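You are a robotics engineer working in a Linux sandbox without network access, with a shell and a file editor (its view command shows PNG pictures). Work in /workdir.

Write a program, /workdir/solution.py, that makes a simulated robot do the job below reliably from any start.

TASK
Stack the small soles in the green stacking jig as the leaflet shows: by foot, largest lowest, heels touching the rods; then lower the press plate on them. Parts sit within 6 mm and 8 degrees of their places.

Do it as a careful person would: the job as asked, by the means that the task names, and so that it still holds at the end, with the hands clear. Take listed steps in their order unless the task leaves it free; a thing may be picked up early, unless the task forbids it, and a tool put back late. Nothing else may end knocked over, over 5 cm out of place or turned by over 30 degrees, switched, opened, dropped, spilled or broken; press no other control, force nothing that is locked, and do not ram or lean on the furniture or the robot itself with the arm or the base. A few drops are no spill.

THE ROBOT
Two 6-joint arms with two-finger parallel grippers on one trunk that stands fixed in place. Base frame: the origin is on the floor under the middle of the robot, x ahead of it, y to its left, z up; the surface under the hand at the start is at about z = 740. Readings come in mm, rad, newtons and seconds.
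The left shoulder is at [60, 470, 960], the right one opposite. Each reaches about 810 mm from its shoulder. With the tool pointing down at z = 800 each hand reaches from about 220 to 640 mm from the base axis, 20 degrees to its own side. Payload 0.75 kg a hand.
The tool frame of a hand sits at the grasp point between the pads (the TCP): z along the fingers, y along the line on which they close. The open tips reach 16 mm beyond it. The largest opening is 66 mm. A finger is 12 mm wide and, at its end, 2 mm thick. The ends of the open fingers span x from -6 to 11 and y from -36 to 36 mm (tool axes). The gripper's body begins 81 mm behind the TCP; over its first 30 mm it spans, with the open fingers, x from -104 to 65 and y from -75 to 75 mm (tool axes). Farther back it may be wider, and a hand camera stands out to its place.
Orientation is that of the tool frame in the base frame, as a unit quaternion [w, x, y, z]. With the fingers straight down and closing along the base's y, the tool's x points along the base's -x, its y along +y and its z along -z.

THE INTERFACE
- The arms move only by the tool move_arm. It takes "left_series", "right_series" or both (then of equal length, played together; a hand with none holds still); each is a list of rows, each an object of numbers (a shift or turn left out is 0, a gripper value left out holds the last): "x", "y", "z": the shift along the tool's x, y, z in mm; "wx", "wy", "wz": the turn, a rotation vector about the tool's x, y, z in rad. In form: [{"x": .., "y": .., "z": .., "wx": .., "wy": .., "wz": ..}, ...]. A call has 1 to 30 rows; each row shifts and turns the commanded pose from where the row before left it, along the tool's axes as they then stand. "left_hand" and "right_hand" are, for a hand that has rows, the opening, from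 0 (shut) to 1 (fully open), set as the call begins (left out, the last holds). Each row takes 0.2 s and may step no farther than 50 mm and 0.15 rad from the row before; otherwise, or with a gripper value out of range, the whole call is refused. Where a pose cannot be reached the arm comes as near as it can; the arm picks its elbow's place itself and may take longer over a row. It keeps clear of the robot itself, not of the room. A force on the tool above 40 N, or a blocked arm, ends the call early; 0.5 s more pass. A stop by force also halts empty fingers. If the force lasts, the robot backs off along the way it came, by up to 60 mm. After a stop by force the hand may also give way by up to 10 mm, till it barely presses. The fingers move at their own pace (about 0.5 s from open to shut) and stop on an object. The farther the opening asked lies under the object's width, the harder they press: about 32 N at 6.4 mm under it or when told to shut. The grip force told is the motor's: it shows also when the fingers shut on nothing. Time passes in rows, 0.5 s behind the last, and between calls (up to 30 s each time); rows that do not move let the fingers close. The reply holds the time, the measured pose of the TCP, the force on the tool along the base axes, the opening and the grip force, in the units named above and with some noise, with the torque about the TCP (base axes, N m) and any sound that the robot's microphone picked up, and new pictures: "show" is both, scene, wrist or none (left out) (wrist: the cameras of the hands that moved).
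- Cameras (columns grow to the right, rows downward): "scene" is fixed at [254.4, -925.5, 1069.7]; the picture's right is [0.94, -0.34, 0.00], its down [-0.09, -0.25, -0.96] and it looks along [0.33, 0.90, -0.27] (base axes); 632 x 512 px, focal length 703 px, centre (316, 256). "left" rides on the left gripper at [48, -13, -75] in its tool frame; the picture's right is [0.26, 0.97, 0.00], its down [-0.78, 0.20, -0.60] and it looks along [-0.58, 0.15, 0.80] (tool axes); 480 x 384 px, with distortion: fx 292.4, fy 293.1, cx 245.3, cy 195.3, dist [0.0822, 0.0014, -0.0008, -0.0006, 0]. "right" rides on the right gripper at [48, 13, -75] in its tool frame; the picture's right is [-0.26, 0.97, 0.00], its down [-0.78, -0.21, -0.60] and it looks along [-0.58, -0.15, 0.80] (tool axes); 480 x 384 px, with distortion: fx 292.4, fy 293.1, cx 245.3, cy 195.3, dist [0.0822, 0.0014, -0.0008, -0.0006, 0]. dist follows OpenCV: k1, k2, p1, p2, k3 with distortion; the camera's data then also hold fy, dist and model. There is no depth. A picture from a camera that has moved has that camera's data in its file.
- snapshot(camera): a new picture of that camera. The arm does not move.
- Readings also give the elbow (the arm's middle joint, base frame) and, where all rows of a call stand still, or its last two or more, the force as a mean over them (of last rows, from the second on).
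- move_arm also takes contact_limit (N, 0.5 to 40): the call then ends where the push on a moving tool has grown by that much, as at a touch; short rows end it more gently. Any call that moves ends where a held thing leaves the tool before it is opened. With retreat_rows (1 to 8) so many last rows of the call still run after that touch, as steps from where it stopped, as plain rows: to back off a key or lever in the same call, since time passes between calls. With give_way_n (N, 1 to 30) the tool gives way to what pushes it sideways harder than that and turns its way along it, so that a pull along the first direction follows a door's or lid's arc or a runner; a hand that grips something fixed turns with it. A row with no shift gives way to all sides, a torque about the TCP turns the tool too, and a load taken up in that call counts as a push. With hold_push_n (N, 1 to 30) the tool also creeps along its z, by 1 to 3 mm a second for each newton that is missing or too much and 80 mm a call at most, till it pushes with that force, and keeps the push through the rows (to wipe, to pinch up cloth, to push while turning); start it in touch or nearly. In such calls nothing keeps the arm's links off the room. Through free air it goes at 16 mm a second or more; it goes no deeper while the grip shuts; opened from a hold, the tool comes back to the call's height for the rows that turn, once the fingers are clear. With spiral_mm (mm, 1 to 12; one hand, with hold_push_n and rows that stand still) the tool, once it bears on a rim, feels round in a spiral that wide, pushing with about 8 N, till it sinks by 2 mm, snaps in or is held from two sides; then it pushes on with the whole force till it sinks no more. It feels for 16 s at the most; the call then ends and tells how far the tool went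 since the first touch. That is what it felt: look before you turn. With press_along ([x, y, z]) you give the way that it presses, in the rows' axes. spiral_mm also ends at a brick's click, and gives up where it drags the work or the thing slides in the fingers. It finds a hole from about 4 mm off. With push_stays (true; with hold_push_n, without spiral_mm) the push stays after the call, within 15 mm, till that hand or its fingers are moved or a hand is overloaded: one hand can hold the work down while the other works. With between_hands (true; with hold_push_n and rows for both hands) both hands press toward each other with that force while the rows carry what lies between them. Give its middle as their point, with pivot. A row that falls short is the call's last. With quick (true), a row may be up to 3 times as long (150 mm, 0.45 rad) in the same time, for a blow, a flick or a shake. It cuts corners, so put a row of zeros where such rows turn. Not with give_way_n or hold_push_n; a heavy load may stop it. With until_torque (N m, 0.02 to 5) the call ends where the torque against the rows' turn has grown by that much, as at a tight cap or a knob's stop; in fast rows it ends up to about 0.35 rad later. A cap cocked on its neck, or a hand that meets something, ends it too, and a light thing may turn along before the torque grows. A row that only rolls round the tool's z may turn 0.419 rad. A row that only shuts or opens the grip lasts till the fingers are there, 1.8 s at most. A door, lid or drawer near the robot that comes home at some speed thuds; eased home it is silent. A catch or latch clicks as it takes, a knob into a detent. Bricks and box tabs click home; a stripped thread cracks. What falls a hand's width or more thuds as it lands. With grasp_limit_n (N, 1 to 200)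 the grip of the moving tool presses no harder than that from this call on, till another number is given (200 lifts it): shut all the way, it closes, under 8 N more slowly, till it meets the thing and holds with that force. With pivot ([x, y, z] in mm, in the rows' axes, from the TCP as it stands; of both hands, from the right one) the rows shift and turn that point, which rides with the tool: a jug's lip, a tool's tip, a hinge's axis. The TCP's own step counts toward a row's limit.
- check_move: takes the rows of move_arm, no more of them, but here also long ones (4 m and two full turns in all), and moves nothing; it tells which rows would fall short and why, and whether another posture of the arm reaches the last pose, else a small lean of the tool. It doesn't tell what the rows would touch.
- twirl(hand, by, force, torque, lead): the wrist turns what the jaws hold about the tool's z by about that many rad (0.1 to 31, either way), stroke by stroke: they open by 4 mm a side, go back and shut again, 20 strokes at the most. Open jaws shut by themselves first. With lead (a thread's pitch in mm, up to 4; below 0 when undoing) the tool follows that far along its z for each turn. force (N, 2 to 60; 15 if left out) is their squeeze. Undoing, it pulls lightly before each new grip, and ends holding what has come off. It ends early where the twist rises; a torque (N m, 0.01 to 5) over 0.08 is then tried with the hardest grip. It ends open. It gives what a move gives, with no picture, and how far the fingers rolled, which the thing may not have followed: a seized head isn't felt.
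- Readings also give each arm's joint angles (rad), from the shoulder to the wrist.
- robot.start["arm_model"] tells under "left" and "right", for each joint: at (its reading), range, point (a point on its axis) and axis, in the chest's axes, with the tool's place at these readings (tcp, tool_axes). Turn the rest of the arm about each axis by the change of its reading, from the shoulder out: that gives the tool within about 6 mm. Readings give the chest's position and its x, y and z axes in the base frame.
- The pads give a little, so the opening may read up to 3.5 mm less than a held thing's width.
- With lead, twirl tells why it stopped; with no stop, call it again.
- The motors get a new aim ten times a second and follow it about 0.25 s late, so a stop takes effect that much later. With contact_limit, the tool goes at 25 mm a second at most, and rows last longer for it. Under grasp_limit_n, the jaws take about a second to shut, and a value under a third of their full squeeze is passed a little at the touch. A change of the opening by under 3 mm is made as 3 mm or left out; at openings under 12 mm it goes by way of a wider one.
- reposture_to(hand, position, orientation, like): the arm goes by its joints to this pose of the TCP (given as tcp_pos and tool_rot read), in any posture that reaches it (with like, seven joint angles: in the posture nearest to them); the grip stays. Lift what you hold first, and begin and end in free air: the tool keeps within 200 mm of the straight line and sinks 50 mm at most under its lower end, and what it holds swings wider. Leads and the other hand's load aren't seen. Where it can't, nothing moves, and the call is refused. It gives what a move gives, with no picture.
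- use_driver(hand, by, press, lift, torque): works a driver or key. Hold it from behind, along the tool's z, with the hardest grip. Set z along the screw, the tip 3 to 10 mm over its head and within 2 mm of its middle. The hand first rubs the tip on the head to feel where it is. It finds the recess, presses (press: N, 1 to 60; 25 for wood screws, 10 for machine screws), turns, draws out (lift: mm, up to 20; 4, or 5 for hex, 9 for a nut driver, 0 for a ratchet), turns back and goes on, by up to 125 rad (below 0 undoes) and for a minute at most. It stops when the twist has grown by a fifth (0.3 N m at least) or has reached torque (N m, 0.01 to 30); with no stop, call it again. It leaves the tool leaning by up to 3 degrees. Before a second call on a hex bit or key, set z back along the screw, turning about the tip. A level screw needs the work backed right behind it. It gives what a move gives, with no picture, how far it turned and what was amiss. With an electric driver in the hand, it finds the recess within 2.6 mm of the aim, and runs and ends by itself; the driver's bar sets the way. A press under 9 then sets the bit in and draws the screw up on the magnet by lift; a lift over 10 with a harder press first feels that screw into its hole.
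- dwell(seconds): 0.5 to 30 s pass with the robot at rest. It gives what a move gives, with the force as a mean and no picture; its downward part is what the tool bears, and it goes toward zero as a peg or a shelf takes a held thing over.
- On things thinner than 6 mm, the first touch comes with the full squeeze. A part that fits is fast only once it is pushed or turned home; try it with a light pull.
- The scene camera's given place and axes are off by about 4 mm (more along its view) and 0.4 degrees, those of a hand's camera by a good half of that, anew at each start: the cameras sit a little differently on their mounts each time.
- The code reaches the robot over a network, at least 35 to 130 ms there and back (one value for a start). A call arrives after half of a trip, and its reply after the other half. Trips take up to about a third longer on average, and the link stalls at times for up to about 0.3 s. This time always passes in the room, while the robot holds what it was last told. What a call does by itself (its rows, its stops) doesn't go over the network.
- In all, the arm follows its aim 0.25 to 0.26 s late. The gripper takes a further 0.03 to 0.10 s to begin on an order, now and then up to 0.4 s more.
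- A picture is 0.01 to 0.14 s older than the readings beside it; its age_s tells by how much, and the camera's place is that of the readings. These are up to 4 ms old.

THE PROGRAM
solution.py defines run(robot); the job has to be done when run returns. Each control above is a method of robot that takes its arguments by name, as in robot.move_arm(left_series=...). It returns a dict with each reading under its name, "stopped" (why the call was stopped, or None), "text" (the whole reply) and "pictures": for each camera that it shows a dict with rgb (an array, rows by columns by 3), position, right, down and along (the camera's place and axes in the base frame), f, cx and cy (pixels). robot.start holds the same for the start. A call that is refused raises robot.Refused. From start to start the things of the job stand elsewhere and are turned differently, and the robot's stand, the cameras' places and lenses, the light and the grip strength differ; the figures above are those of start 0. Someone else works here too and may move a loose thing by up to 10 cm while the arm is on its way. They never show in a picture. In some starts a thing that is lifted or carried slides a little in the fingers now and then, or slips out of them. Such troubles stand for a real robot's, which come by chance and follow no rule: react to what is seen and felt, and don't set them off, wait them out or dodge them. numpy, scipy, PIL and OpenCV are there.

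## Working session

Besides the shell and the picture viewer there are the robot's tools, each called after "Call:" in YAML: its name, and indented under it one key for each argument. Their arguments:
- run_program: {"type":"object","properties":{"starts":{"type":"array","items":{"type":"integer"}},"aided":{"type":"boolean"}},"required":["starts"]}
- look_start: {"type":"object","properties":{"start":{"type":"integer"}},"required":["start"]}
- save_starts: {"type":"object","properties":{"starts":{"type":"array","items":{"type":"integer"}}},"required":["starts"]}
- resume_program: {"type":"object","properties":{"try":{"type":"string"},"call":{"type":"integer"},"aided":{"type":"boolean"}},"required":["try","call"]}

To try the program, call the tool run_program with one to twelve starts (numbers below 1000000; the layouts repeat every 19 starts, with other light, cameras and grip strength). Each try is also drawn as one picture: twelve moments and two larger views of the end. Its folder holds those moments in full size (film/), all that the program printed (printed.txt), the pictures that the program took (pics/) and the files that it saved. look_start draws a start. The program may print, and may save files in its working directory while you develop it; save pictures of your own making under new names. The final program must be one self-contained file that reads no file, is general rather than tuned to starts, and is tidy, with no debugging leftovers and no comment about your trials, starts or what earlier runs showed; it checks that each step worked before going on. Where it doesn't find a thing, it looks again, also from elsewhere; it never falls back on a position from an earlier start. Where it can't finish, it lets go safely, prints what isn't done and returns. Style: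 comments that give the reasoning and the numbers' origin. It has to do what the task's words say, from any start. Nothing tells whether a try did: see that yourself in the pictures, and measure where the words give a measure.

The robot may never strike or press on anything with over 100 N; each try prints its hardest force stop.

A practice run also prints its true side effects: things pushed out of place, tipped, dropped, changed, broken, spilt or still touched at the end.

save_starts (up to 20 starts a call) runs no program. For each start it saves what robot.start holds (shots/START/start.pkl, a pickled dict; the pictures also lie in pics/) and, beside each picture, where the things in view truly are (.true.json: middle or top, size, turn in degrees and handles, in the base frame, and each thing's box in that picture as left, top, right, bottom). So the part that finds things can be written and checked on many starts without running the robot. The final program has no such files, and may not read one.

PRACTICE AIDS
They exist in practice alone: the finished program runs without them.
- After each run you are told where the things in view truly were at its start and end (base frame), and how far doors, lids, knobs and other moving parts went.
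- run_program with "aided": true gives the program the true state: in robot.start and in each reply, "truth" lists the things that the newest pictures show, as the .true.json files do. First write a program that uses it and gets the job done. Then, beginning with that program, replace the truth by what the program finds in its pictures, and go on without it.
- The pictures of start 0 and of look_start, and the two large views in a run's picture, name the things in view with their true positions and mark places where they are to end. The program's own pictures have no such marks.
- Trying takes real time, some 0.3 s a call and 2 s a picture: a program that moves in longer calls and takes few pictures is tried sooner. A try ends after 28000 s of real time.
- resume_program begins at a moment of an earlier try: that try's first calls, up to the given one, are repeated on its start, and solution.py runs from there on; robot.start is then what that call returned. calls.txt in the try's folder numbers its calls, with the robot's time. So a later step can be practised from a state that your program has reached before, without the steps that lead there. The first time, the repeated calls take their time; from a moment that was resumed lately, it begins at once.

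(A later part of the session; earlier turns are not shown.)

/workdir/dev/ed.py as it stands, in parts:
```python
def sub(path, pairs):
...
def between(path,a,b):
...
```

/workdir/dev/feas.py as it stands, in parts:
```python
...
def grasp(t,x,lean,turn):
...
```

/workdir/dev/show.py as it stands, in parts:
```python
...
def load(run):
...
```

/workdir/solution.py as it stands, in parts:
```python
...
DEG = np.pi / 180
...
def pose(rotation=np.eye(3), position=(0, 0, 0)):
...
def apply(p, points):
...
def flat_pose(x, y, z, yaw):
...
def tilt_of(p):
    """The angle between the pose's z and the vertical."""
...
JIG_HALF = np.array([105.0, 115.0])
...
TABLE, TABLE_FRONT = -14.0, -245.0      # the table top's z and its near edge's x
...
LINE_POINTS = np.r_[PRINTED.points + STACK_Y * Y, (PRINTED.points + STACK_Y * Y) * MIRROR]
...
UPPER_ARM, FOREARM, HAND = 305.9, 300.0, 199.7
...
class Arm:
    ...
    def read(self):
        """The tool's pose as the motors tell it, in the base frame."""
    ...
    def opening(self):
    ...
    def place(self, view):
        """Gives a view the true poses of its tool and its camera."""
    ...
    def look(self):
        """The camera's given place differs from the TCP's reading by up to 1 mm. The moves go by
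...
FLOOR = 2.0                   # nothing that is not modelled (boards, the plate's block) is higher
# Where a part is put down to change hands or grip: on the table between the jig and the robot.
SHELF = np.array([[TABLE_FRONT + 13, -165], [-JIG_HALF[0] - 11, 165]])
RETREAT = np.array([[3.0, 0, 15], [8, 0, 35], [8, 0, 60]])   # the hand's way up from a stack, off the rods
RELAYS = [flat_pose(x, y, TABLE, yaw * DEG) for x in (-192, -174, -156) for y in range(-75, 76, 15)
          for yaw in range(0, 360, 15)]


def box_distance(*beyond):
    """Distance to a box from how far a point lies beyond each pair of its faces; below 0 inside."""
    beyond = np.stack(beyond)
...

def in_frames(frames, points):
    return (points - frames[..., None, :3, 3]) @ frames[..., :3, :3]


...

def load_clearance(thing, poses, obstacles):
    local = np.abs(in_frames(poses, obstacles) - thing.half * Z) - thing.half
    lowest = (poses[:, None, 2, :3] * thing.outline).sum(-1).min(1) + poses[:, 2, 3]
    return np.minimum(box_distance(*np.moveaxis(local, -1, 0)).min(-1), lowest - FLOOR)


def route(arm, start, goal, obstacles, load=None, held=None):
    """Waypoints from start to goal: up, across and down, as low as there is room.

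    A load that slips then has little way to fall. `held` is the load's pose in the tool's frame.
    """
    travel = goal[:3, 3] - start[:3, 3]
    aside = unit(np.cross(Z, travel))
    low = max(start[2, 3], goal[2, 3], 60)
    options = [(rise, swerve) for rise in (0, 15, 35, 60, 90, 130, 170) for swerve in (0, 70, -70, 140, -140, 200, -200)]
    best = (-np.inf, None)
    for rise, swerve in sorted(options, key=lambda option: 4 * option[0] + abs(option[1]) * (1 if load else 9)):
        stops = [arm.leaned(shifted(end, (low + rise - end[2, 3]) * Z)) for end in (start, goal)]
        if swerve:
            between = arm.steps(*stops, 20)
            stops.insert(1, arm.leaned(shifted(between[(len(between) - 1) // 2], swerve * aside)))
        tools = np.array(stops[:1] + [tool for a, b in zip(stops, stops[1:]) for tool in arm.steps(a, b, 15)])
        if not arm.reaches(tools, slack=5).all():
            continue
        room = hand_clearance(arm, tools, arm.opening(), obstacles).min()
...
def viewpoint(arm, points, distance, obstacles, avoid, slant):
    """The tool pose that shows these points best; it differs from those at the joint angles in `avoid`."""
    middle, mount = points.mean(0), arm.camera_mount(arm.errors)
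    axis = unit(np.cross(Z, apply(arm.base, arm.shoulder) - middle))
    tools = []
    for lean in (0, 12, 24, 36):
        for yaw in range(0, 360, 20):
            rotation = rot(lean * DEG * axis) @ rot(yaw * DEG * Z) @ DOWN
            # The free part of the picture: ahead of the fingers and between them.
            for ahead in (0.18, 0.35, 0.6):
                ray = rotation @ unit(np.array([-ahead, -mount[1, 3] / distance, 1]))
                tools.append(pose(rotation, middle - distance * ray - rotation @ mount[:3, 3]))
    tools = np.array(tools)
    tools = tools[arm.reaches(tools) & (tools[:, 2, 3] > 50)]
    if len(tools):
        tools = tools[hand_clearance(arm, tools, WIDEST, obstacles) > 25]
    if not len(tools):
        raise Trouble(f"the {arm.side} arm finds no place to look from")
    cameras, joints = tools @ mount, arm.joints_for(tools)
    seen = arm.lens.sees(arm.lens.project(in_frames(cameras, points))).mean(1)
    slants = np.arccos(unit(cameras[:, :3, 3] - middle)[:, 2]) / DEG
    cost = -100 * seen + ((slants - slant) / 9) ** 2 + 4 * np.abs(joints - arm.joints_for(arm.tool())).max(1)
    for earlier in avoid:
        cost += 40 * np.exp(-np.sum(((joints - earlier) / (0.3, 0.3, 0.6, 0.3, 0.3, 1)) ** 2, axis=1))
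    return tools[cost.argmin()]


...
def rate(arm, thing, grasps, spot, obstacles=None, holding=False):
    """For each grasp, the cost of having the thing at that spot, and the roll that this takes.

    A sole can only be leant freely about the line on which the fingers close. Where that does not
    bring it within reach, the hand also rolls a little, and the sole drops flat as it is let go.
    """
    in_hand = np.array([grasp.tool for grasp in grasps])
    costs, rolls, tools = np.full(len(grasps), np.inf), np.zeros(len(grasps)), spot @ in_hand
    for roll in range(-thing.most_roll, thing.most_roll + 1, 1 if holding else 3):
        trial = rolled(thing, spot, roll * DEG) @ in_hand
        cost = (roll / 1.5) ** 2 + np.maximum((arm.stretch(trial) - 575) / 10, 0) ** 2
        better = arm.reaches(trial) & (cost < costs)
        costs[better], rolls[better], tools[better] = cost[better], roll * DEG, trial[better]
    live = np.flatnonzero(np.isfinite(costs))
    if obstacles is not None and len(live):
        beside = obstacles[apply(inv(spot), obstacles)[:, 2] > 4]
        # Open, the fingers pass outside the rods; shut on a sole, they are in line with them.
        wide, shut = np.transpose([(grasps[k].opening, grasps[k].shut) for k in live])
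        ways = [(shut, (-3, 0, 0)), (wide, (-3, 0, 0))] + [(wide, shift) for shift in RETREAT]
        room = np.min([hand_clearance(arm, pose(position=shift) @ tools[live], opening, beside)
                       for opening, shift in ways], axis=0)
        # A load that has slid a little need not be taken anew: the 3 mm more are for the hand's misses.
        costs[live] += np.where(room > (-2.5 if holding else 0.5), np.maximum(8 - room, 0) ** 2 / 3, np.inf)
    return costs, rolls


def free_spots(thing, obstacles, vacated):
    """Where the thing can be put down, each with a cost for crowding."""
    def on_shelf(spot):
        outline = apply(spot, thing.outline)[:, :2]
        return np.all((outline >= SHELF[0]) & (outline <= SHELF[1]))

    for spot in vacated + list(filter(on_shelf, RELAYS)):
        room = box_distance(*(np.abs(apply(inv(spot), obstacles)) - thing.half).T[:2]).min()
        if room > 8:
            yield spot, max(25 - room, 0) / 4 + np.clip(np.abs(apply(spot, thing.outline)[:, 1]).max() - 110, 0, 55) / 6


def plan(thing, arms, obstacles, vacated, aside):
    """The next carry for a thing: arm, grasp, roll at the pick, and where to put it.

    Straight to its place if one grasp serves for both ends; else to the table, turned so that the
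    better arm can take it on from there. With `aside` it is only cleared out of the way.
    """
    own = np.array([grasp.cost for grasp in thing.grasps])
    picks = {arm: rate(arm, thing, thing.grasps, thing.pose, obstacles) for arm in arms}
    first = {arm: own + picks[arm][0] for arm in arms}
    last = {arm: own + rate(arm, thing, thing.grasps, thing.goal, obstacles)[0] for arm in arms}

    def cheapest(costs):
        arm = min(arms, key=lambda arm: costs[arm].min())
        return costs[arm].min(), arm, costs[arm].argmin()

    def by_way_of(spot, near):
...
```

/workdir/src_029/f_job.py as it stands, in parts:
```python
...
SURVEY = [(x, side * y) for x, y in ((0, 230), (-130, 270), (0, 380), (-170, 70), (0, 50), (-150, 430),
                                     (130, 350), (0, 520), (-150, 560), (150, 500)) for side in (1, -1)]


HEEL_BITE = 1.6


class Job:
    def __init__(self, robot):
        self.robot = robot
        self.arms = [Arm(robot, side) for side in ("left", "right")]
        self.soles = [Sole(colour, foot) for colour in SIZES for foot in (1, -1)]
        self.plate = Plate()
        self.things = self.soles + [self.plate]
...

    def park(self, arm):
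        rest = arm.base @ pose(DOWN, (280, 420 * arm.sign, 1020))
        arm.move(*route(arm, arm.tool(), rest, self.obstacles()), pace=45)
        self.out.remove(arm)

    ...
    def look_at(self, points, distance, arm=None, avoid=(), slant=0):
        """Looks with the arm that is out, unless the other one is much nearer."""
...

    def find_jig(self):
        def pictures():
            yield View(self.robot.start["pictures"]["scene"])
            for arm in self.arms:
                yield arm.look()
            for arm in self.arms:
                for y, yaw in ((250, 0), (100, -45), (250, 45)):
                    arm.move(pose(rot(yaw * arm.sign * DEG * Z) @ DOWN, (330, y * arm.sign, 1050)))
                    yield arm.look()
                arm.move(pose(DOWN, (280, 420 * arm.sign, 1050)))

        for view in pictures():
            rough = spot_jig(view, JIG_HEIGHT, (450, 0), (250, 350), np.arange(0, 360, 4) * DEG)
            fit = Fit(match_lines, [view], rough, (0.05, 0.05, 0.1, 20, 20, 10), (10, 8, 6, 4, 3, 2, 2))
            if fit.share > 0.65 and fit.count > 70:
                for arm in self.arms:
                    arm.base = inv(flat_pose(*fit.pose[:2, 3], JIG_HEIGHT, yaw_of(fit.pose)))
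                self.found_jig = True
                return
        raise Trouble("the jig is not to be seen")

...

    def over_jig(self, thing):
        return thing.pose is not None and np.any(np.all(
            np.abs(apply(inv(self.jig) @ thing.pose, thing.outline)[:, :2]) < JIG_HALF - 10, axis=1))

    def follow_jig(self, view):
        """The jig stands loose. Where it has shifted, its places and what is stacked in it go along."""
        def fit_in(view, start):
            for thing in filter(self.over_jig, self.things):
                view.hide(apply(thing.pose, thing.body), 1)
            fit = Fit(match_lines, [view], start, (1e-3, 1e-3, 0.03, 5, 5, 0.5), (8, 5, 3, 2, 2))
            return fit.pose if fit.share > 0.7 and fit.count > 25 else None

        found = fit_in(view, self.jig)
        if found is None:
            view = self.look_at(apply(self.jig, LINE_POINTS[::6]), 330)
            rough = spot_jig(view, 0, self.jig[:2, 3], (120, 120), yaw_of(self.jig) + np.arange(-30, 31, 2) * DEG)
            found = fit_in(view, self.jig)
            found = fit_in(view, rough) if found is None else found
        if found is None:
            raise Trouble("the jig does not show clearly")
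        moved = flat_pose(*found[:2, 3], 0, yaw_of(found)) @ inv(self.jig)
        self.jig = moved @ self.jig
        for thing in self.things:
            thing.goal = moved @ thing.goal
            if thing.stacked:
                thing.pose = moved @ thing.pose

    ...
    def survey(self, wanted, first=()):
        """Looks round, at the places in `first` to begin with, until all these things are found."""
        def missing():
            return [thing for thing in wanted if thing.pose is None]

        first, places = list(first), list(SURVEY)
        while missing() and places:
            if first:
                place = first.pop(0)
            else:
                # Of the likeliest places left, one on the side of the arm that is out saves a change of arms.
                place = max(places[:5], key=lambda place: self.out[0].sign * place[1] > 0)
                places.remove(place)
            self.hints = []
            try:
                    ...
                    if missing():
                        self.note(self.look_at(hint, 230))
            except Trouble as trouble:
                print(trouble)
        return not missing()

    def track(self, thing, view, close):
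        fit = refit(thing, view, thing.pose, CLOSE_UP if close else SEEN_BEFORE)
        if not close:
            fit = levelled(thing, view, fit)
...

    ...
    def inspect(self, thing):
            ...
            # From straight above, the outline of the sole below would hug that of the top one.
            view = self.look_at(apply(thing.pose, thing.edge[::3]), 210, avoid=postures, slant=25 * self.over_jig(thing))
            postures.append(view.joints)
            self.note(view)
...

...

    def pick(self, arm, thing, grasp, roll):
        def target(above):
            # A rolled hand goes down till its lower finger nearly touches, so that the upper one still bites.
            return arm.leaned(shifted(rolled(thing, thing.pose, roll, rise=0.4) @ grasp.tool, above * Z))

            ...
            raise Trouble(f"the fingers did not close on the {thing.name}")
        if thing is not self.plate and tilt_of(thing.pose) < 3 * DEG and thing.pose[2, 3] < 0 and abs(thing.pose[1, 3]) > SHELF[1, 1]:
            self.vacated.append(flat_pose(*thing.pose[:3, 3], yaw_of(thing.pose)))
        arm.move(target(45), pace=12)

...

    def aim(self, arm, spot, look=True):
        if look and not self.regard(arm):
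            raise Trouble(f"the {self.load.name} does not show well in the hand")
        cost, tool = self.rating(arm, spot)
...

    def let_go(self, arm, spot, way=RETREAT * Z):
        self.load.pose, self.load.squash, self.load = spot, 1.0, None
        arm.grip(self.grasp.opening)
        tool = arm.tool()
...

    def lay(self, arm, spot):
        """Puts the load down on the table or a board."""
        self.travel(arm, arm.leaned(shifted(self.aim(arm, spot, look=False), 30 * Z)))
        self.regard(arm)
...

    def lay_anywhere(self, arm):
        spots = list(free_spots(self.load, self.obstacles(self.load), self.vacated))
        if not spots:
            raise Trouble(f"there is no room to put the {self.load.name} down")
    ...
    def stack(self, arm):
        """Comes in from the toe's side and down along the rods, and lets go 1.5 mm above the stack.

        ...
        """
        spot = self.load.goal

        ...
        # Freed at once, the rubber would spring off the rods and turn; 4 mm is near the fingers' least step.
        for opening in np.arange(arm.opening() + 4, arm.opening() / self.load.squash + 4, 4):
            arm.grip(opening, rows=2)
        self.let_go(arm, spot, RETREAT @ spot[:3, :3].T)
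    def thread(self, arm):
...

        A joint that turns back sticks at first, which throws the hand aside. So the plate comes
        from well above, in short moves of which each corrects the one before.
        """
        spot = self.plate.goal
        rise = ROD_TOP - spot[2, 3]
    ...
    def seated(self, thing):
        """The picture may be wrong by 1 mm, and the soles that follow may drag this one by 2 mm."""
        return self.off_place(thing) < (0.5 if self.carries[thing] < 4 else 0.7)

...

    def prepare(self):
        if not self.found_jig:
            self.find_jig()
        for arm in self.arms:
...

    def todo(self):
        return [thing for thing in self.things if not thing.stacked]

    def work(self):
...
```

```bash
cd /workdir && cat src/d_arm.py; cat dev/ed.py; cat dev/harness.py; cat build.sh
```

```text
# ---------------------------------------------------------------- arms

# Link lengths, shoulder places and joint ranges (less a margin) from robot.start["arm_model"].
UPPER_ARM, FOREARM, HAND = 305.9, 300.0, 199.7
ELBOW_OFFSET = 0.196          # the elbow's reading when the arm is straight
JOINT_LOW = np.array([-2.9, -1.6, 0, -2.9, 0.3, -2.97])
JOINT_HIGH = np.array([2.9, 1.19, 2.8, 2.9, 2.13, 2.97])
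REACH = 593.0                 # shoulder to wrist; a straight arm (606) cannot be steered
WRIST_TO_TOOL = np.array([[0.0, 0, 1], [0, 1, 0], [-1, 0, 0]])   # the hand's link runs along x, the tool along z
ROW_KEYS = ("x", "y", "z", "wx", "wy", "wz")
# The angle by which friction holds an unloaded joint back, measured by moving each to and fro.
FRICTION = np.array([2.4, 2.2, 5, 1.6, 4, 2.5]) * 1e-3
# Sigmas of what the calibration finds: the base's turn and shift, the offsets of joints 2 to 6,
# and the camera's tilt and shift on its mount (the task gives 2 to 6 degrees and about 2 mm).
ERROR_SPREAD = np.array([0.6 * DEG, 0.6 * DEG, 6 * DEG, 30, 30, 5] + [0.7 * DEG] * 2 + [3 * DEG] * 3
                        + [0.25 * DEG] * 2 + [2.0] * 3)
CLOSE = 12.0                  # the leeway of a short move, which in free air misses by 8 mm at the most


class Trouble(Exception):
    """A step went wrong; the robot looks again and goes on from what it finds."""


class Arm:
    """One arm. Poses are true ones in the jig's frame unless they are called read or command.

    Two corrections lie between a wanted pose and the rows: `errors` tell where the tool truly is at
    given readings, and `led` with `trim` tells what to command so that the soft joints get there.
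    """

    def __init__(self, robot, side):
        self.robot, self.side = robot, side
        self.sign = 1 if side == "left" else -1
        self.shoulder = np.array([60.0, 470 * self.sign, 960])
        self.reply = robot.start
        self.restart()
        self.lens = View(robot.start["pictures"][side])
        self.mount = inv(self.read()) @ self.lens.pose
        self.lens.pose = np.eye(4)    # in its own frame, it tells what any pose of the camera would show
        self.lens.hide_fingers(inv(self.mount), WIDEST)
        self.base = np.eye(4)         # the robot's base in the jig's frame, once that is found
        self.errors = np.zeros(len(ERROR_SPREAD))
        self.sightings = []

    # -- kinematics, in the base frame and with the right arm's signs for both

    def forward(self, q):
        """The tool's pose at these joint angles."""
        turret = rot(q[0] * Z)
        forearm = turret @ rot((q[1] + q[2] - np.pi / 2) * Y)
        hand = forearm @ rot(q[3] * X) @ rot(q[4] * Y) @ rot(q[5] * X)
        upper = turret @ rot((q[1] + ELBOW_OFFSET) * Y)
        return pose(hand @ WRIST_TO_TOOL,
                    self.shoulder + UPPER_ARM * upper[:, 2] + FOREARM * forearm[:, 0] + HAND * hand[:, 0])

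    def inverse(self, tools):
        """Joint angles (elbow up) for one pose or many; out of reach, the elbow is straight."""
        wrist = tools[..., :3, 3] - HAND * tools[..., :3, 2] - self.shoulder
        stretch = np.linalg.norm(wrist, axis=-1)
        bend = np.arccos(np.clip((stretch ** 2 - UPPER_ARM ** 2 - FOREARM ** 2) / (2 * UPPER_ARM * FOREARM), -1, 1))
        lift = np.arcsin(wrist[..., 2] / stretch) + np.arctan2(FOREARM * np.sin(bend), UPPER_ARM + FOREARM * np.cos(bend))
        heading, dip = np.arctan2(wrist[..., 1], wrist[..., 0]), bend - lift
        along = np.stack([np.cos(heading) * np.cos(dip), np.sin(heading) * np.cos(dip), -np.sin(dip)], -1)
        aside = np.stack([-np.sin(heading), np.cos(heading), 0 * dip], -1)
        m = np.stack([along, aside, np.cross(along, aside)], -2) @ tools[..., :3, :3] @ WRIST_TO_TOOL.T
        return np.stack([heading, np.pi / 2 - lift - ELBOW_OFFSET, bend + ELBOW_OFFSET,
                         np.arctan2(m[..., 1, 0], -m[..., 2, 0]), np.arccos(np.clip(m[..., 0, 0], -1, 1)),
                         np.arctan2(m[..., 0, 1], m[..., 0, 2])], -1)

    # -- calibration

    def base_pose(self, errors):
        about = pose(position=self.shoulder)
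        return self.base @ about @ twist(errors[:6]) @ inv(about)

    def true_pose(self, q, errors):
        return self.base_pose(errors) @ self.forward(q + np.r_[0, errors[6:11]])

    def camera_mount(self, errors):
        return twist(np.r_[errors[11:13], 0, errors[13:]]) @ self.mount

    def calibrate(self, view, camera, information):
        """Adds one measured camera pose and refits the arm's errors to all of them."""
        # The model itself is good to about 0.3 mm and 0.05 degrees; no view may count for more.
        floor = np.diag([0.05 * DEG] * 3 + [0.3] * 3) ** 2
        covariance = np.linalg.inv(information + np.diag([1.0] * 3 + [1e-6] * 3)) + floor
        self.sightings.append((view.joints, inv(camera), np.linalg.cholesky(np.linalg.inv(covariance)).T))

        def misses(scaled):
            errors = scaled * ERROR_SPREAD
            mount = self.camera_mount(errors)
            return np.concatenate([scaled] + [weight @ untwist(seen @ self.true_pose(q, errors) @ mount)
                                              for q, seen, weight in self.sightings])

        best = least_squares(misses, self.errors / ERROR_SPREAD, loss="soft_l1", f_scale=2, max_nfev=8)
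        self.errors = best.x * ERROR_SPREAD
        self.place(view)

    # -- reach

    def joints_for(self, tools):
        """The readings at which the tool truly is at these poses."""
        return self.inverse(inv(self.base_pose(self.errors)) @ tools) - np.r_[0, self.errors[6:11]]

    def to_shoulder(self, tools):
        """From the wrist to the shoulder."""
        return apply(self.base_pose(self.errors), self.shoulder) - tools[..., :3, 3] + HAND * tools[..., :3, 2]

    def stretch(self, tools):
        """The wrist's distance from the shoulder: the true one or the read one, whichever is more."""
        bend = np.maximum(self.joints_for(tools)[..., 2] - ELBOW_OFFSET, 0)
        return np.maximum(np.linalg.norm(self.to_shoulder(tools), axis=-1),
                          np.sqrt(UPPER_ARM ** 2 + FOREARM ** 2 + 2 * UPPER_ARM * FOREARM * np.cos(bend)))

    def reaches(self, tools, slack=0):
        """`slack` (mm) eats into the margins; the joints' go by a lever of 200 mm."""
        q, give = self.joints_for(tools), 0.005 * slack
        return (self.stretch(tools) <= REACH + slack) & np.all((q > JOINT_LOW - give) & (q < JOINT_HIGH + give), -1)

    def leaned(self, tool):
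        """The pose, leant about its TCP toward the shoulder as far as it takes to reach it."""
        for _ in range(40):
            if self.stretch(tool) <= REACH + 3:
                break
            axis = unit(np.cross(self.to_shoulder(tool), tool[:3, 2]))
            tool = pose(rot(0.7 * DEG * axis) @ tool[:3, :3], tool[:3, 3])
        return tool

    # -- readings

    def read(self):
        """The tool's pose as the motors tell it, in the base frame."""
        w, *xyz = self.reply[self.side + "_tool_rot"]
        turn = 2 * np.arctan2(np.linalg.norm(xyz), w) * unit(np.array(xyz))
        return pose(rot(turn), self.reply[self.side + "_tcp_pos"])

    def tool(self):
        return self.true_pose(self.inverse(self.read()), self.errors)

    def opening(self):
        return self.reply[self.side + "_opening"]

    def place(self, view):
        """Gives a view the true poses of its tool and its camera."""
        view.tool = self.true_pose(view.joints, self.errors)
        view.pose = view.tool @ self.camera_mount(self.errors)

    def look(self):
        """The camera's given place differs from the TCP's reading by up to 1 mm. The moves go by
        that reading, so the picture is placed by it too."""
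        view = View(self.robot.snapshot(camera=self.side)["pictures"][self.side])
        view.joints = self.inverse(self.read())
        self.place(view)
        view.hide_fingers(view.tool, self.opening())
        return view

    # -- motion

    def restart(self):
        """Rows are relative, and where the robot's own aim lies after a stop is not told.

        So the command is counted from the reading, and `trim` learns the difference again.
        """
        self.command, self.heading = self.read(), np.zeros(6)
        self.trim = self.command @ inv(self.led(self.inverse(self.command)))

    def led(self, q):
        """The pose to command so that the joints come to rest at q, moving the way they do.

        Shoulder and elbow sag by 43 and 28 mrad per metre of lever, and their friction grows by
        about half of that. A tenth of the friction is left out, so as not to overshoot.
        """
        forearm = FOREARM * np.sin(q[1] + q[2])
        sag = np.array([0, 43e-6 * (1.1 * UPPER_ARM * np.sin(q[1] + ELBOW_OFFSET) + forearm), 28e-6 * forearm, 0, 0, 0])
        return self.forward(q - sag + 0.9 * self.heading * (FRICTION + (0, 0.55, 0.4, 0, 0, 0) * np.abs(sag)))

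    def steps(self, start, end, pace):
        """Poses from start to end. The wrist, whose reach is a ball, keeps to a straight line
        over the table and the TCP's height changes evenly; the joints choose the way round."""
        qa, qb = self.joints_for(start), self.joints_for(end)
        wrists = [p[:3, 3] - HAND * p[:3, 2] for p in (start, end)]
        turn = max(abs(qb[5] - qb[0] - qa[5] + qa[0]), np.linalg.norm(rotvec(inv(start) @ end)))
        # A turn counts by a lever of 280 mm, which keeps it near a row's 0.15 rad at the fastest pace.
        count = int(max(np.linalg.norm(end[:3, 3] - start[:3, 3]), 280 * turn) / pace) + 1
        poses = []
        for t in np.arange(1, count) / count:
            rotation = self.true_pose(qa + t * (qb - qa), self.errors)[:3, :3]
            position = (1 - t) * wrists[0] + t * wrists[1] + HAND * rotation[:, 2]
            position[2] = (1 - t) * start[2, 3] + t * end[2, 3]
            poses.append(self.leaned(pose(rotation, position)))
        return poses + [end]

    def play(self, commands, **options):
        """Plays commanded poses, within the limits of 50 mm and 0.15 rad a row and 30 rows a call."""
        poses = [self.command]
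        for command in commands:
            start, row = poses[-1], untwist(inv(poses[-1]) @ command)
            count = int(max(np.linalg.norm(row[:3]) / 0.148, np.linalg.norm(row[3:]) / 49)) + 1
            poses += [start @ twist(row * k / count) for k in range(1, count)] + [command]
        for first in range(0, len(poses) - 1, 30):
            part = poses[first:first + 31]
            rows = [dict(zip(ROW_KEYS, map(float, np.roll(untwist(inv(a) @ b), 3)))) for a, b in zip(part, part[1:])]
            try:
                self.reply = self.robot.move_arm(**{self.side + "_series": rows}, **options)
            except self.robot.Refused as refusal:
                raise Trouble(f"the {self.side} arm's move was refused: {refusal}") from refusal
            self.command = part[-1]
            if self.reply["stopped"]:
                self.restart()
                raise Trouble(f"the {self.side} arm stopped: {self.reply['stopped']}")

    def move(self, *targets, pace=30, leeway=25, learn=True):
        """Moves through the targets, `pace` mm a row, and has to end within `leeway` mm of the last.

        In free air, most of what is still missing then goes into the trim for the moves that follow.
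        """
        at, joints, commands = self.tool(), self.inverse(self.read()), []
        for target in targets:
            for at in self.steps(at, target, pace):
                q = self.joints_for(at)
                turning = np.abs(q - joints) > 0.0015     # less is within the readings' noise
                self.heading = np.where(turning, np.sign(q - joints), self.heading)
                joints = np.where(turning, q, joints)
                commands.append(self.trim @ self.led(q))
        self.play(commands + commands[-1:])
        miss = untwist(inv(self.read()) @ self.forward(q))
        if np.linalg.norm(miss[3:]) > leeway:
            raise Trouble(f"the {self.side} arm did not get where it was sent")
        if learn:
            self.trim = self.trim @ self.read() @ twist(0.8 * miss) @ inv(self.read())

    def miss(self, target):
        """How far points 40 mm before and behind the TCP are from their target; height counts half."""
        points = np.array([[40.0, 0, 10], [-40, 0, 10]])
        return np.linalg.norm((apply(self.tool(), points) - apply(target, points)) * [1, 1, 0.5], axis=1).max()

    def descend(self, targets):
        """A joint that turns back sticks at first, which throws the hand aside by up to 4 mm. So an
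        exact place is reached from well above, in short moves of which each corrects the one before."""
        for target in targets:
            self.move(target, pace=5, leeway=CLOSE)

    def grip(self, opening, rows=6):
        """Six rows and the half second after them cover the fingers' delay and their whole travel.

        The lead for friction is taken back first; under it, the joints would creep on meanwhile.
        """
        if self.heading.any():
            self.heading = np.zeros(6)
            self.play([self.trim @ self.led(self.inverse(self.read()))])
        self.play([self.command] * rows, **{self.side + "_hand": float(opening / WIDEST)})
def sub(path, pairs):
    s=open(path).read()
    for a,b in pairs:
        assert s.count(a)==1,(path,a,s.count(a))
        s=s.replace(a,b)
    open(path,'w').write(s)
def between(path,a,b):
    s=open(path).read(); i=s.index(a); return s[i:s.index(b,i)] if b else s[i:]
A,B,C,D,E,F=('/workdir/src/'+n for n in('a_core.py','b_jig.py','c_things.py','d_arm.py','e_plan.py','f_job.py'))


# ======== development harness (never part of the final file)
import pickle, sys, time, traceback
LOG = []; _views = []; _truth = {}
class _Spy:
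    def __init__(s, robot): s._r = robot; s.n = 0; s.start = robot.start; s.Refused = robot.Refused; s.t = 0; s.keep(robot.start)
    def keep(s, r):
        s.truth = {t['name']: t for t in (r.get('truth') or [])}; _truth.update(s.truth); s.t = r.get('time_s', s.t)
    def __getattr__(s, k):
        f = getattr(s._r, k)
        def g(**kw):
            r = f(**kw); s.n += 1; s.keep(r)
            if k != 'snapshot':
                side = 'left' if 'left_series' in kw else 'right'
                LOG.append(dict(k='call', n=s.n, t=s.t, name=k, side=side, stopped=r.get('stopped'), force=r.get(side + '_force'), opening=r.get(side + '_opening'), text=r['text'] if r.get('stopped') or 'thud' in r['text'] or 'sound' in r['text'].lower() else None))
            return r
        return g
def _say(*a):
    with open('trace.txt', 'a') as f: print('%3d %5.0f' % (SPY.n, SPY.t), *a, file=f)
def _p(p): return 'None' if p is None else '(%.1f %.1f %.1f y%.1f r%.1f p%.1f)' % (*p[:3, 3], yaw_of(p) / DEG, np.arcsin(p[2, 1]) / DEG, -np.arcsin(p[2, 0]) / DEG)
def _tr(thing):
    t = SPY.truth.get(thing.name); j = _truth.get('stacking jig')
    if not t or not j: return ''
    c = np.array(t['centre']) - np.r_[j['centre'][:2], 754]
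    return 'true(%.0f %.0f %.1f y%.0f t%s)' % (c[0], c[1], c[2] - (17 if isinstance(thing, Plate) else 9.5), wrap((t['yaw'] - j['yaw']) * DEG) / DEG, t.get('tilt'))
_view_of = Arm.look
def view_of(s):
    v = _view_of(s); v.id = len(_views); v.n = SPY.n
    _views.append(dict(png=cv2.imencode('.png', v.rgb)[1], focal=v.focal, centre=v.centre, dist=v.dist, pose=v.pose, tool=v.tool, joints=v.joints, side=s.side, opening=s.opening(), mount=s.camera_mount(s.errors), n=SPY.n, truth=SPY.truth, read=s.read()))
    return v
Arm.look = view_of
def _logfit(who, thing, view, start, f):
    name = thing.name if thing else 'jig'
    LOG.append(dict(k='fit', who=who, name=name, view=getattr(view, 'id', None), start=start, pose=f.pose, share=f.share, count=f.count, score=f.score))
    if who != 'search' or f.share > .6: _say('   fit', who, name, 'v%s' % getattr(view, 'id', None), 'n%d s%.2f sc%.0f' % (f.count, f.share, f.score), _p(f.pose), 'd' + _p(inv(start) @ f.pose), _tr(thing) if thing else '')
_fit = Fit.__init__
def fit_init(s, match, views, start, *a, **k):
    _fit(s, match, views, start, *a, **k)
    if match is match_lines: _logfit(sys._getframe(1).f_code.co_name, None, views[-1], start, s)
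Fit.__init__ = fit_init
_refit, _levelled, _search = refit, levelled, search
def refit(thing, view, start, *a, **k):
    f = _refit(thing, view, start, *a, **k); who = sys._getframe(1).f_code.co_name
    if who not in ('levelled', 'fit_from'): _logfit(who, thing, view, start, f)
    return f
def levelled(thing, view, fit):
    f = _levelled(thing, view, fit); who = sys._getframe(1).f_code.co_name
    if who != 'search' and f is not fit: _logfit('level', thing, view, fit.pose, f)
    return f
def search(thing, view, *a):
    f = _search(thing, view, *a); _logfit('search', thing, view, f.pose, f); return f
_fih = find_in_hand
def find_in_hand(thing, view, held, *a):
    f = _fih(thing, view, held, *a); _logfit('regard', thing, view, view.tool @ held, f); return f
_jinit = Job.__init__
def jinit(s, r):
    global JOB
    JOB = s; _jinit(s, r)
Job.__init__ = jinit
STATES = {}
def _state():
    j = JOB; ix = lambda t: None if t is None else j.things.index(t)
    STATES[SPY.n] = dict(arms=[{k: getattr(a, k) for k in ('base', 'errors', 'command', 'trim', 'heading', 'reply')} for a in j.arms],
        things=[{k: getattr(t, k) for k in ('pose', 'stacked', 'squash', 'goal') if hasattr(t, k)} for t in j.things], out=[j.arms.index(a) for a in j.out],
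        load=ix(j.load), held=j.held, grasp=j.grasp and dict(j.grasp.__dict__), jig=j.jig, vacated=list(j.vacated))
    for a in STATES[SPY.n]['arms']: a['reply'] = {k: v for k, v in a['reply'].items() if k not in ('pictures', 'text', 'truth')}
def _restore(robot, name, call):
    L = pickle.load(open('/workdir/runs/%s/log.pkl' % name, 'rb')); st = L['states'][max(k for k in L['states'] if k <= call)]
    robot.start = L['start']; robot.n = call; robot.keep(L['start']); j = Job(robot)
    for a, d in zip(j.arms, st['arms']): a.__dict__.update(d)
    for t, d in zip(j.things, st['things']): t.__dict__.update(d)
    j.out = [j.arms[k] for k in st['out']]; j.load = None if st['load'] is None else j.things[st['load']]; j.held = st['held']
    j.grasp = st['grasp'] and Grasp(**st['grasp']); j.jig = st['jig']; j.vacated = st['vacated']
    return j
_play = Arm.play
def play(s, commands, **k):
    before = s.read()
    try: _play(s, commands, **k)
    finally: LOG.append(dict(k='play', n=SPY.n, side=s.side, before=before, commands=np.array(commands), read=s.read(), options=k, opening=s.opening(), force=s.reply[s.side + '_force'], heading=s.heading.copy())); _state()
Arm.play = play
_move = Arm.move
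def move(s, *targets, **k):
    try: _move(s, *targets, **k)
    finally:
        m = s.tool(); T = targets[-1]; _state()
        LOG.append(dict(k='move', n=SPY.n, side=s.side, target=T, tool=m, who=sys._getframe(1).f_code.co_name, trim=s.trim, heading=s.heading))
        _say('      mv', s.side[0], sys._getframe(1).f_code.co_name, np.round(T[:3, 3]), 'miss', np.round(m[:3, 3] - T[:3, 3], 1), np.round(rotvec(m @ inv(T)) / DEG, 1), 'F', s.reply[s.side + '_force'], 'o', s.opening(), 'st%.0f' % s.stretch(T))
Arm.move = move
_plan = plan
def plan(thing, *a, **k):
    r = _plan(thing, *a, **k)
    if r is None: _say('NOPLAN', thing.name); return
    arm, g, roll, spot = r; z = g.tool[:3, 2]
    _say('PLAN', thing.name, arm.side, 'F' if g.tool[0, 0] > 0 else 'U', 'x%.0f lean%.0f/%.0f roll%.0f' % ((g.tool[:3, 3] + 16 * z)[0], np.arctan2(z[0], -z[2]) / DEG, np.arctan2(z[1], -z[2]) / DEG, roll / DEG), 'goal' if spot is thing.goal else 'relay' + _p(spot))
    return r
_letgo = Job.let_go
def let_go(s, arm, spot, *a):
    p = arm.tool() @ s.held; _say('LETGO', s.load.name, 'goal' if spot is s.load.goal else 'relay', 'None' if spot is None else _p(inv(spot) @ p)); _letgo(s, arm, spot, *a)
Job.let_go = let_go
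_adv = Job.advance
def advance(s, thing):
    _adv(s, thing)
    if thing.pose is not None and s.over_jig(thing) and thing.pose is not thing.goal: _say('CHECK', thing.name, 'ok' if thing.stacked else 'BAD', _p(inv(thing.goal) @ thing.pose), 'jig', _p(s.jig))
Job.advance = advance
_tinit = Trouble.__init__
def tinit(s, *a): _tinit(s, *a); _say('TROUBLE', *a)
Trouble.__init__ = tinit
_run = run
def run(robot):
    global SPY
    np.set_printoptions(precision=1, suppress=True, linewidth=170)
    SPY = _Spy(robot); t0 = time.time()
    try: (EXPERIMENT if 'EXPERIMENT' in globals() else _run)(SPY)
    except BaseException: print(traceback.format_exc()[-900:])
    finally:
        pickle.dump(dict(log=LOG, views=_views, states=STATES, start=dict(SPY.start)), open('log.pkl', 'wb')); print('calls', SPY.n, 'sim', round(SPY.t), 'real', round(time.time() - t0))
#!/bin/sh
# build.sh dev [extra.py] -> with the logging harness (extra.py may define EXPERIMENT(robot)); build.sh -> the plain program
cd /workdir
cat src/[a-z]_*.py > solution.py
[ "$1" = dev ] && cat dev/harness.py $2 >> solution.py
python3 -m py_compile solution.py && wc -l solution.py
```

```bash
cd /workdir && cat > /tmp/ed1.py <<'EOF'
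exec(open('/workdir/dev/ed.py').read())
sub(D, [
("""        lift = np.arcsin(wrist[..., 2] / stretch) + np.arctan2(FOREARM * np.sin(bend), UPPER_ARM + FOREARM * np.cos(bend))
""",
"""        lift = np.arcsin(wrist[..., 2] / stretch)
        lift = lift + np.arctan2(FOREARM * np.sin(bend), UPPER_ARM + FOREARM * np.cos(bend))
"""),
])
sub(E, [
("""# Where a part is put down to change hands or grip: on the table between the jig and the robot.
SHELF = np.array([[TABLE_FRONT + 13, -165], [-JIG_HALF[0] - 11, 165]])
RETREAT = np.array([[3.0, 0, 15], [8, 0, 35], [8, 0, 60]])   # the hand's way up from a stack, off the rods
RELAYS = [flat_pose(x, y, TABLE, yaw * DEG) for x in (-192, -174, -156) for y in range(-75, 76, 15)
          for yaw in range(0, 360, 15)]
""",
"""RETREAT = np.array([[3.0, 0, 15], [8, 0, 35], [8, 0, 60]])   # the hand's way up from a stack, off the rods
# A part is put down to change hands or grip on the strip of table between the jig and the robot,
# which both arms reach. These are that strip's corners, and the poses that are tried on it.
SHELF = np.array([[TABLE_FRONT + 13, -165], [-JIG_HALF[0] - 11, 165]])
RELAYS = [flat_pose(x, y, TABLE, yaw * DEG) for x in (-192, -174, -156) for y in range(-75, 76, 15)
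          for yaw in range(0, 360, 15)]
"""),
("""def in_frames(frames, points):
""",
"""def in_frames(frames, points):
    \"\"\"The points as seen from each of the frames.\"\"\"
"""),
("""def load_clearance(thing, poses, obstacles):
""",
"""def load_clearance(thing, poses, obstacles):
    \"\"\"The least distance from the thing's box to the obstacle points or the table, for each pose.\"\"\"
"""),
("""    options = [(rise, swerve) for rise in (0, 15, 35, 60, 90, 130, 170) for swerve in (0, 70, -70, 140, -140, 200, -200)]
""",
"""    options = [(rise, swerve) for rise in (0, 15, 35, 60, 90, 130, 170)
               for swerve in (0, 70, -70, 140, -140, 200, -200)]
"""),
("""    \"\"\"The tool pose that shows these points best; it differs from those at the joint angles in `avoid`.\"\"\"
""",
"""    \"\"\"The tool pose that best shows these points from that distance, `slant` degrees off the vertical.

    Each per cent of them that is hidden costs as much as 9 degrees off that slant. Postures near the
    present one are preferred, and those near the joint angles in `avoid` are shunned.
    \"\"\"
"""),
("""    bring it within reach, the hand also rolls a little, and the sole drops flat as it is let go.
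    \"\"\"
""",
"""    bring it within reach, the hand also rolls a little, and the sole drops flat as it is let go.
    The cost grows with that roll, over the last 18 mm of reach, and with less than 8 mm of room for
    the hand. With `holding`, the thing is in the hand already, so it is judged more leniently.
    \"\"\"
"""),
("""    \"\"\"Where the thing can be put down, each with a cost for crowding.\"\"\"
""",
"""    \"\"\"Where the thing can be put down with 8 mm to spare, each with a cost for crowding: for things
    within 25 mm, and for reaching out toward the boards at the shelf's ends.\"\"\"
"""),
("""    better arm can take it on from there. With `aside` it is only cleared out of the way.
    \"\"\"
""",
"""    better arm can take it on from there. With `aside` it is only cleared out of the way.
    None if no grasp serves.
    \"\"\"
"""),
])
sub(F, [
("""                                     (130, 350), (0, 520), (-150, 560), (150, 500)) for side in (1, -1)]


HEEL_BITE = 1.6


class Job:
""",
"""                                     (130, 350), (0, 520), (-150, 560), (150, 500)) for side in (1, -1)]
# A squeezed heel is set this much deeper between the rods than its place. Since it is narrower then,
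# it only bears on both rods once it has swollen; set much deeper, it would spring back and turn.
HEEL_BITE = 1.6
# What can end a step: a trouble that was foreseen, or a picture from which nothing can be computed.
MISHAPS = (Trouble, ValueError, cv2.error)


class Job:
    \"\"\"What is known of the work, and the steps that bring it on.\"\"\"

"""),
("""    def park(self, arm):
""",
"""    def park(self, arm):
        \"\"\"High up before its own shoulder, the hand is out of the other arm's way.\"\"\"
"""),
("""    def find_jig(self):
        def pictures():
""",
"""    def find_jig(self):
        \"\"\"Finds the jig roughly: in the scene picture, else with the hands' cameras from high up.\"\"\"
        def pictures():
"""),
("""    def over_jig(self, thing):
        return""",
"""    def over_jig(self, thing):
        \"\"\"Whether any part of the thing lies over 10 mm inside the jig's edge.\"\"\"
        return"""),
("""            return fit.pose if fit.share > 0.7 and fit.count > 25 else None
""",
"""            return fit.pose if fit.share > 0.7 and fit.count > 12 else None
"""),
("""            view = self.look_at(apply(self.jig, LINE_POINTS[::6]), 330)
""",
"""            view = self.look_at(apply(self.jig, LINE_POINTS[::6]), 330, slant=25)
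"""),
("""    def track(self, thing, view, close):
""",
"""    def track(self, thing, view, close):
        \"\"\"Corrects a thing's pose from a new picture; false if it does not show where it was.\"\"\"
"""),
("""            view = self.look_at(apply(thing.pose, thing.edge[::3]), 210, avoid=postures, slant=25 * self.over_jig(thing))
""",
"""            slant = 25 if self.over_jig(thing) else 0
            view = self.look_at(apply(thing.pose, thing.edge[::3]), 210, avoid=postures, slant=slant)
"""),
("""    def pick(self, arm, thing, grasp, roll):
""",
"""    def pick(self, arm, thing, grasp, roll):
        \"\"\"Takes a thing and lifts it. It may be moved at any time, so it is looked at twice on the way down.\"\"\"
"""),
("""        if thing is not self.plate and tilt_of(thing.pose) < 3 * DEG and thing.pose[2, 3] < 0 and abs(thing.pose[1, 3]) > SHELF[1, 1]:
""",
"""        on_board = tilt_of(thing.pose) < 3 * DEG and thing.pose[2, 3] < 0 and abs(thing.pose[1, 3]) > SHELF[1, 1]
        if on_board and thing is not self.plate:
"""),
("""    def aim(self, arm, spot, look=True):
""",
"""    def aim(self, arm, spot, look=True):
        \"\"\"The tool's pose that puts the load at that spot. It may have slid, hence the look.\"\"\"
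"""),
("""    def let_go(self, arm, spot, way=RETREAT * Z):
""",
"""    def let_go(self, arm, spot, way=RETREAT * Z):
        \"\"\"Opens the hand and takes it away, straight up unless another way is given.\"\"\"
"""),
("""        \"\"\"Puts the load down on the table or a board.\"\"\"
""",
"""        \"\"\"Puts the load down on the table or a board; the soft arm takes up the 2 mm that it is sent too low.\"\"\"
"""),
("""    def lay_anywhere(self, arm):
""",
"""    def lay_anywhere(self, arm):
        \"\"\"Puts the load down at a free spot nearby, to be taken anew.\"\"\"
"""),
(between(F, '        """Comes in from the toe', '        spot = self.load.goal'),
"""        \"\"\"Comes in from the toe's side and down along the rods, and lets go 2 mm above the stack, so
        as not to drag the sole below. A last look shows whether it slid or the hand missed on the way;
        if so, by over a third of the 6 mm allowed, the descent is made again.\"\"\"
"""),
("""        for opening in np.arange(arm.opening() + 4, arm.opening() / self.load.squash + 4, 4):
""",
"""        for opening in np.arange(arm.opening() + 4, self.grasp.opening - 3, 4):
"""),
("""        A joint that turns back sticks at first, which throws the hand aside. So the plate comes
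        from well above, in short moves of which each corrects the one before.
        \"\"\"
""",
"""        The hand first goes 11 mm on past the tips. Only if the picture then shows that the plate
        went along is it lowered all the way; else it has stayed on a tip, and is lifted for a new try.
        \"\"\"
"""),
("""        \"\"\"The picture may be wrong by 1 mm, and the soles that follow may drag this one by 2 mm.\"\"\"
""",
"""        \"\"\"Half of what is allowed is kept in reserve: the picture may be wrong by 1 mm, and the soles
        that follow may drag this one by 2 mm. A part that will not come nearer has to do with less.\"\"\"
"""),
("""    def prepare(self):
""",
"""    def prepare(self):
        \"\"\"Finds the jig, calibrates both arms on it, and finds all parts, which are obstacles too.\"\"\"
"""),
("""    def todo(self):
""",
"""    def todo(self):
        \"\"\"The parts that are not in place yet, in the order in which they go in.\"\"\"
"""),
("""            except Trouble as trouble:
                print(trouble)
                troubles, shaken = troubles + 1, True
""",
"""            except MISHAPS as mishap:
                print(mishap)
                troubles, shaken = troubles + 1, True
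"""),
("""                    break
                except Trouble as trouble:
                    print(trouble)
""",
"""                    break
                except MISHAPS as mishap:
                    print(mishap)
"""),
])
EOF
python3 /tmp/ed1.py && ./build.sh && awk 'length>120{print FILENAME":"FNR": "length}' src/*.py; python3 -m pyflakes solution.py 2>&1 | head; grep -n "def stack" -A32 src/f_job.py
```

```text
1565 solution.py
src/f_job.py:422: 122
python3.13: No module named pyflakes
295:    def stack(self, arm):
296-        """Comes in from the toe's side and down along the rods, and lets go 2 mm above the stack, so
297-        as not to drag the sole below. A last look shows whether it slid or the hand missed on the way;
298-        if so, by over a third of the 6 mm allowed, the descent is made again."""
299-        spot = self.load.goal
300-
301-        def at(height, ahead=-HEEL_BITE):
302-            return arm.leaned(shifted(target, ahead * spot[:3, 0] + height * Z))
303-
304-        target = self.aim(arm, spot, look=False)
305-        self.travel(arm, at(28, ahead=25))
306-        for _ in range(3):
307-            target = self.aim(arm, spot)
308-            wanted = at(2) @ self.held
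309-            arm.move(at(22), pace=10, leeway=CLOSE)
310-            arm.descend(map(at, (16, 11, 6, 2)))
311-            self.regard(arm)
312-            if arm.miss(wanted @ inv(self.held)) < 2.2:
313-                break
314-        # Freed at once, the rubber would spring off the rods and turn; 4 mm is near the fingers' least step.
315-        for opening in np.arange(arm.opening() + 4, self.grasp.opening - 3, 4):
316-            arm.grip(opening, rows=2)
317-        self.let_go(arm, spot, RETREAT @ spot[:3, :3].T)
318-
319-    def thread(self, arm):
320-        """Lowers the plate over the rods. Its holes have 1 mm of play, and the rods' tips catch 2 mm more.
321-
322-        The hand first goes 11 mm on past the tips. Only if the picture then shows that the plate
323-        went along is it lowered all the way; else it has stayed on a tip, and is lifted for a new try.
324-        """
325-        spot = self.plate.goal
326-        rise = ROD_TOP - spot[2, 3]
327-
```

```bash
cd /workdir && sed -n 420,423p src/f_job.py
```

```text
            outline = apply(thing.pose, thing.outline)[:, :2].astype(np.float32)
            return other.pose[2, 3] > thing.pose[2, 3] + 4 and any(
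                cv2.pointPolygonTest(outline, point, True) > 3 for point in apply(other.pose, other.body)[:, :2].tolist())
```

```bash
cd /workdir && cat > /tmp/ed2.py <<'EOF'
exec(open('/workdir/dev/ed.py').read())
sub(F, [
("""            return other.pose[2, 3] > thing.pose[2, 3] + 4 and any(
                cv2.pointPolygonTest(outline, point, True) > 3 for point in apply(other.pose, other.body)[:, :2].tolist())
""",
"""            points = apply(other.pose, other.body)[:, :2].tolist()
            return other.pose[2, 3] > thing.pose[2, 3] + 4 and any(
                cv2.pointPolygonTest(outline, point, True) > 3 for point in points)
"""),
])
EOF
python3 /tmp/ed2.py && ./build.sh && awk 'length>120{print FILENAME":"FNR": "length}' src/*.py; rm -rf src_030; cp -r src src_030
```

```text
1566 solution.py
```

Call:
run_program:
  starts: [100]

```text
start 100: the program ran to its end; ended at 896 s after 579 calls; force stops 0; side effects: none; picture: runs/030_start100/film.png
truly, at the start (base frame, mm): red-dot right sole middle [563.0, 402.0, 758.0], turned -88.0 degrees; yellow-dot left sole middle [573.0, 311.0, 758.0], turned -95.0 degrees; green-dot right sole middle [553.0, 224.0, 758.0], turned -93.0 degrees; blue-dot left sole middle [452.0, 324.0, 758.0], turned -5.0 degrees; green-dot left sole middle [559.0, -178.0, 758.0], turned -94.0 degrees; yellow-dot right sole middle [568.0, -266.0, 758.0], turned -91.0 degrees; red-dot left sole middle [547.0, -355.0, 758.0], turned -99.0 degrees; blue-dot right sole middle [383.0, 275.0, 758.0], turned 178.0 degrees; press plate middle [388.0, -310.0, 772.0], turned 99.0 degrees; press plate board middle [498.0, -260.0, 748.0], turned -96.0 degrees; stacking jig middle [540.0, 20.0, 796.0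], turned -90.0 degrees
truly, at the end (base frame, mm): red-dot right sole middle [532.0, -32.0, 782.0], turned -88.0 degrees; yellow-dot left sole middle [516.0, 72.0, 820.0], turned -92.0 degrees; green-dot right sole middle [540.0, -34.0, 763.0], turned -90.0 degrees; blue-dot left sole middle [523.0, 72.0, 801.0], turned -92.0 degrees; green-dot left sole middle [538.0, 74.0, 763.0], turned -90.0 degrees; yellow-dot right sole middle [514.0, -34.0, 820.0], turned -91.0 degrees; red-dot left sole middle [532.0, 72.0, 782.0], turned -91.0 degrees; blue-dot right sole middle [523.0, -35.0, 801.0], turned -92.0 degrees; press plate middle [486.0, 21.0, 847.0], turned -90.0 degrees; sole board middle [503.0, 313.0, 744.0], turned -91.0 degrees; press plate board middle [498.0, -260.0, 748.0], turned -96.0 degrees
The soles are stacked and the press plate lies on them.
```

View /workdir/runs/030_start100/film.png

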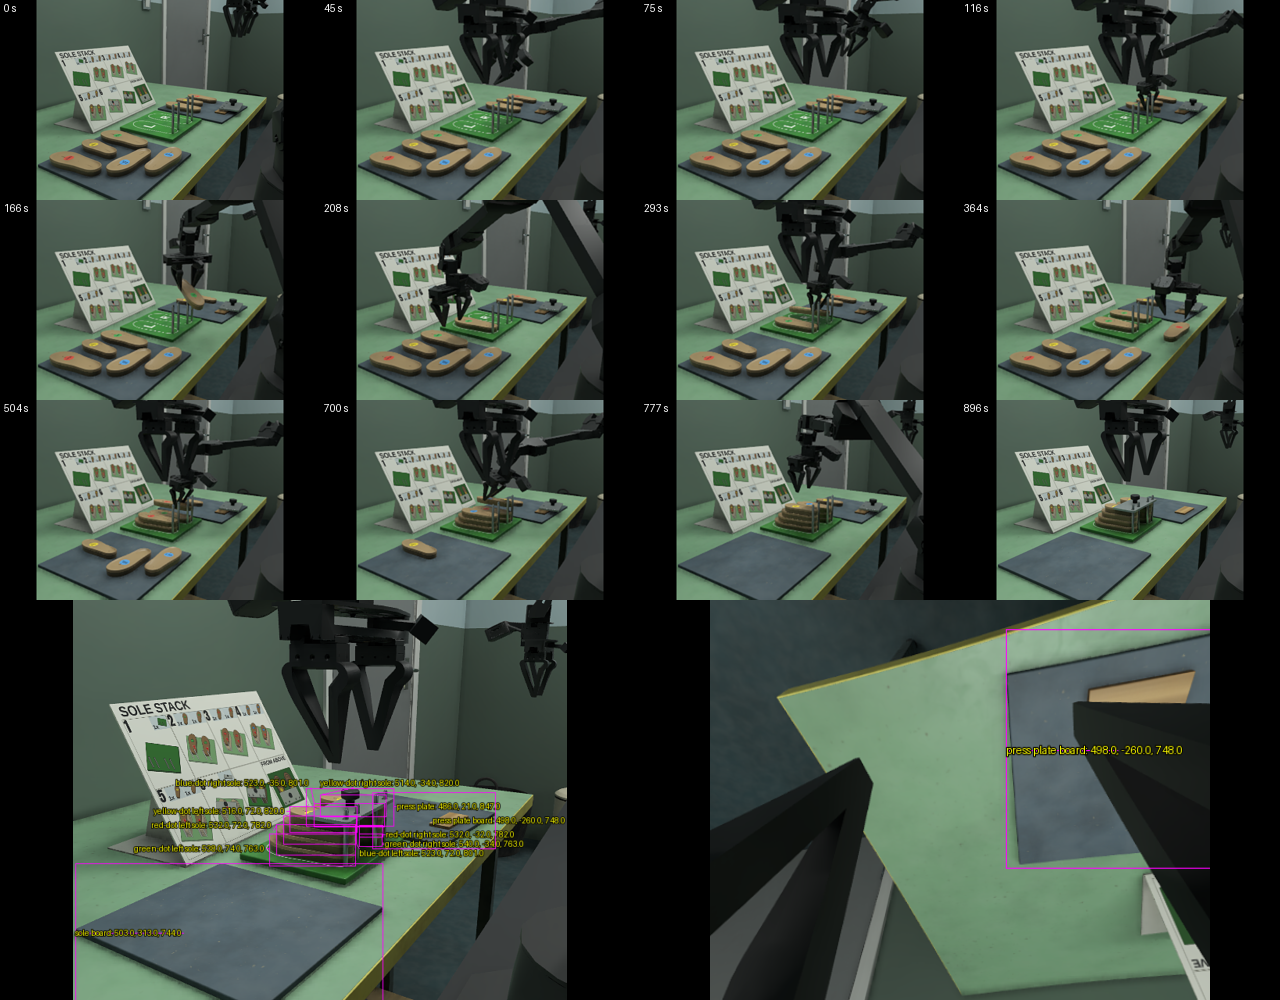

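```bash
cd /workdir && ls runs/030_start100 && cat runs/030_start100/printed.txt && head -5 runs/030_start100/calls.txt && ls runs/030_start100/film && du -sh runs && df -h /workdir | tail -1
```

```text
calls.txt
film
film.png
pics
printed.txt
solution.py
The soles are stacked and the press plate lies on them.
1 2.8 s move_arm
2 6.7 s move_arm
3 6.7 s snapshot
4 8.5 s move_arm
5 8.6 s snapshot
00_0s.png
01_45s.png
02_75s.png
03_116s.png
04_166s.png
05_208s.png
06_293s.png
07_364s.png
08_504s.png
09_700s.png
10_777s.png
11_896s.png
3.1G	runs
/dev/vda        252G  4.7G   77G   6% /
```

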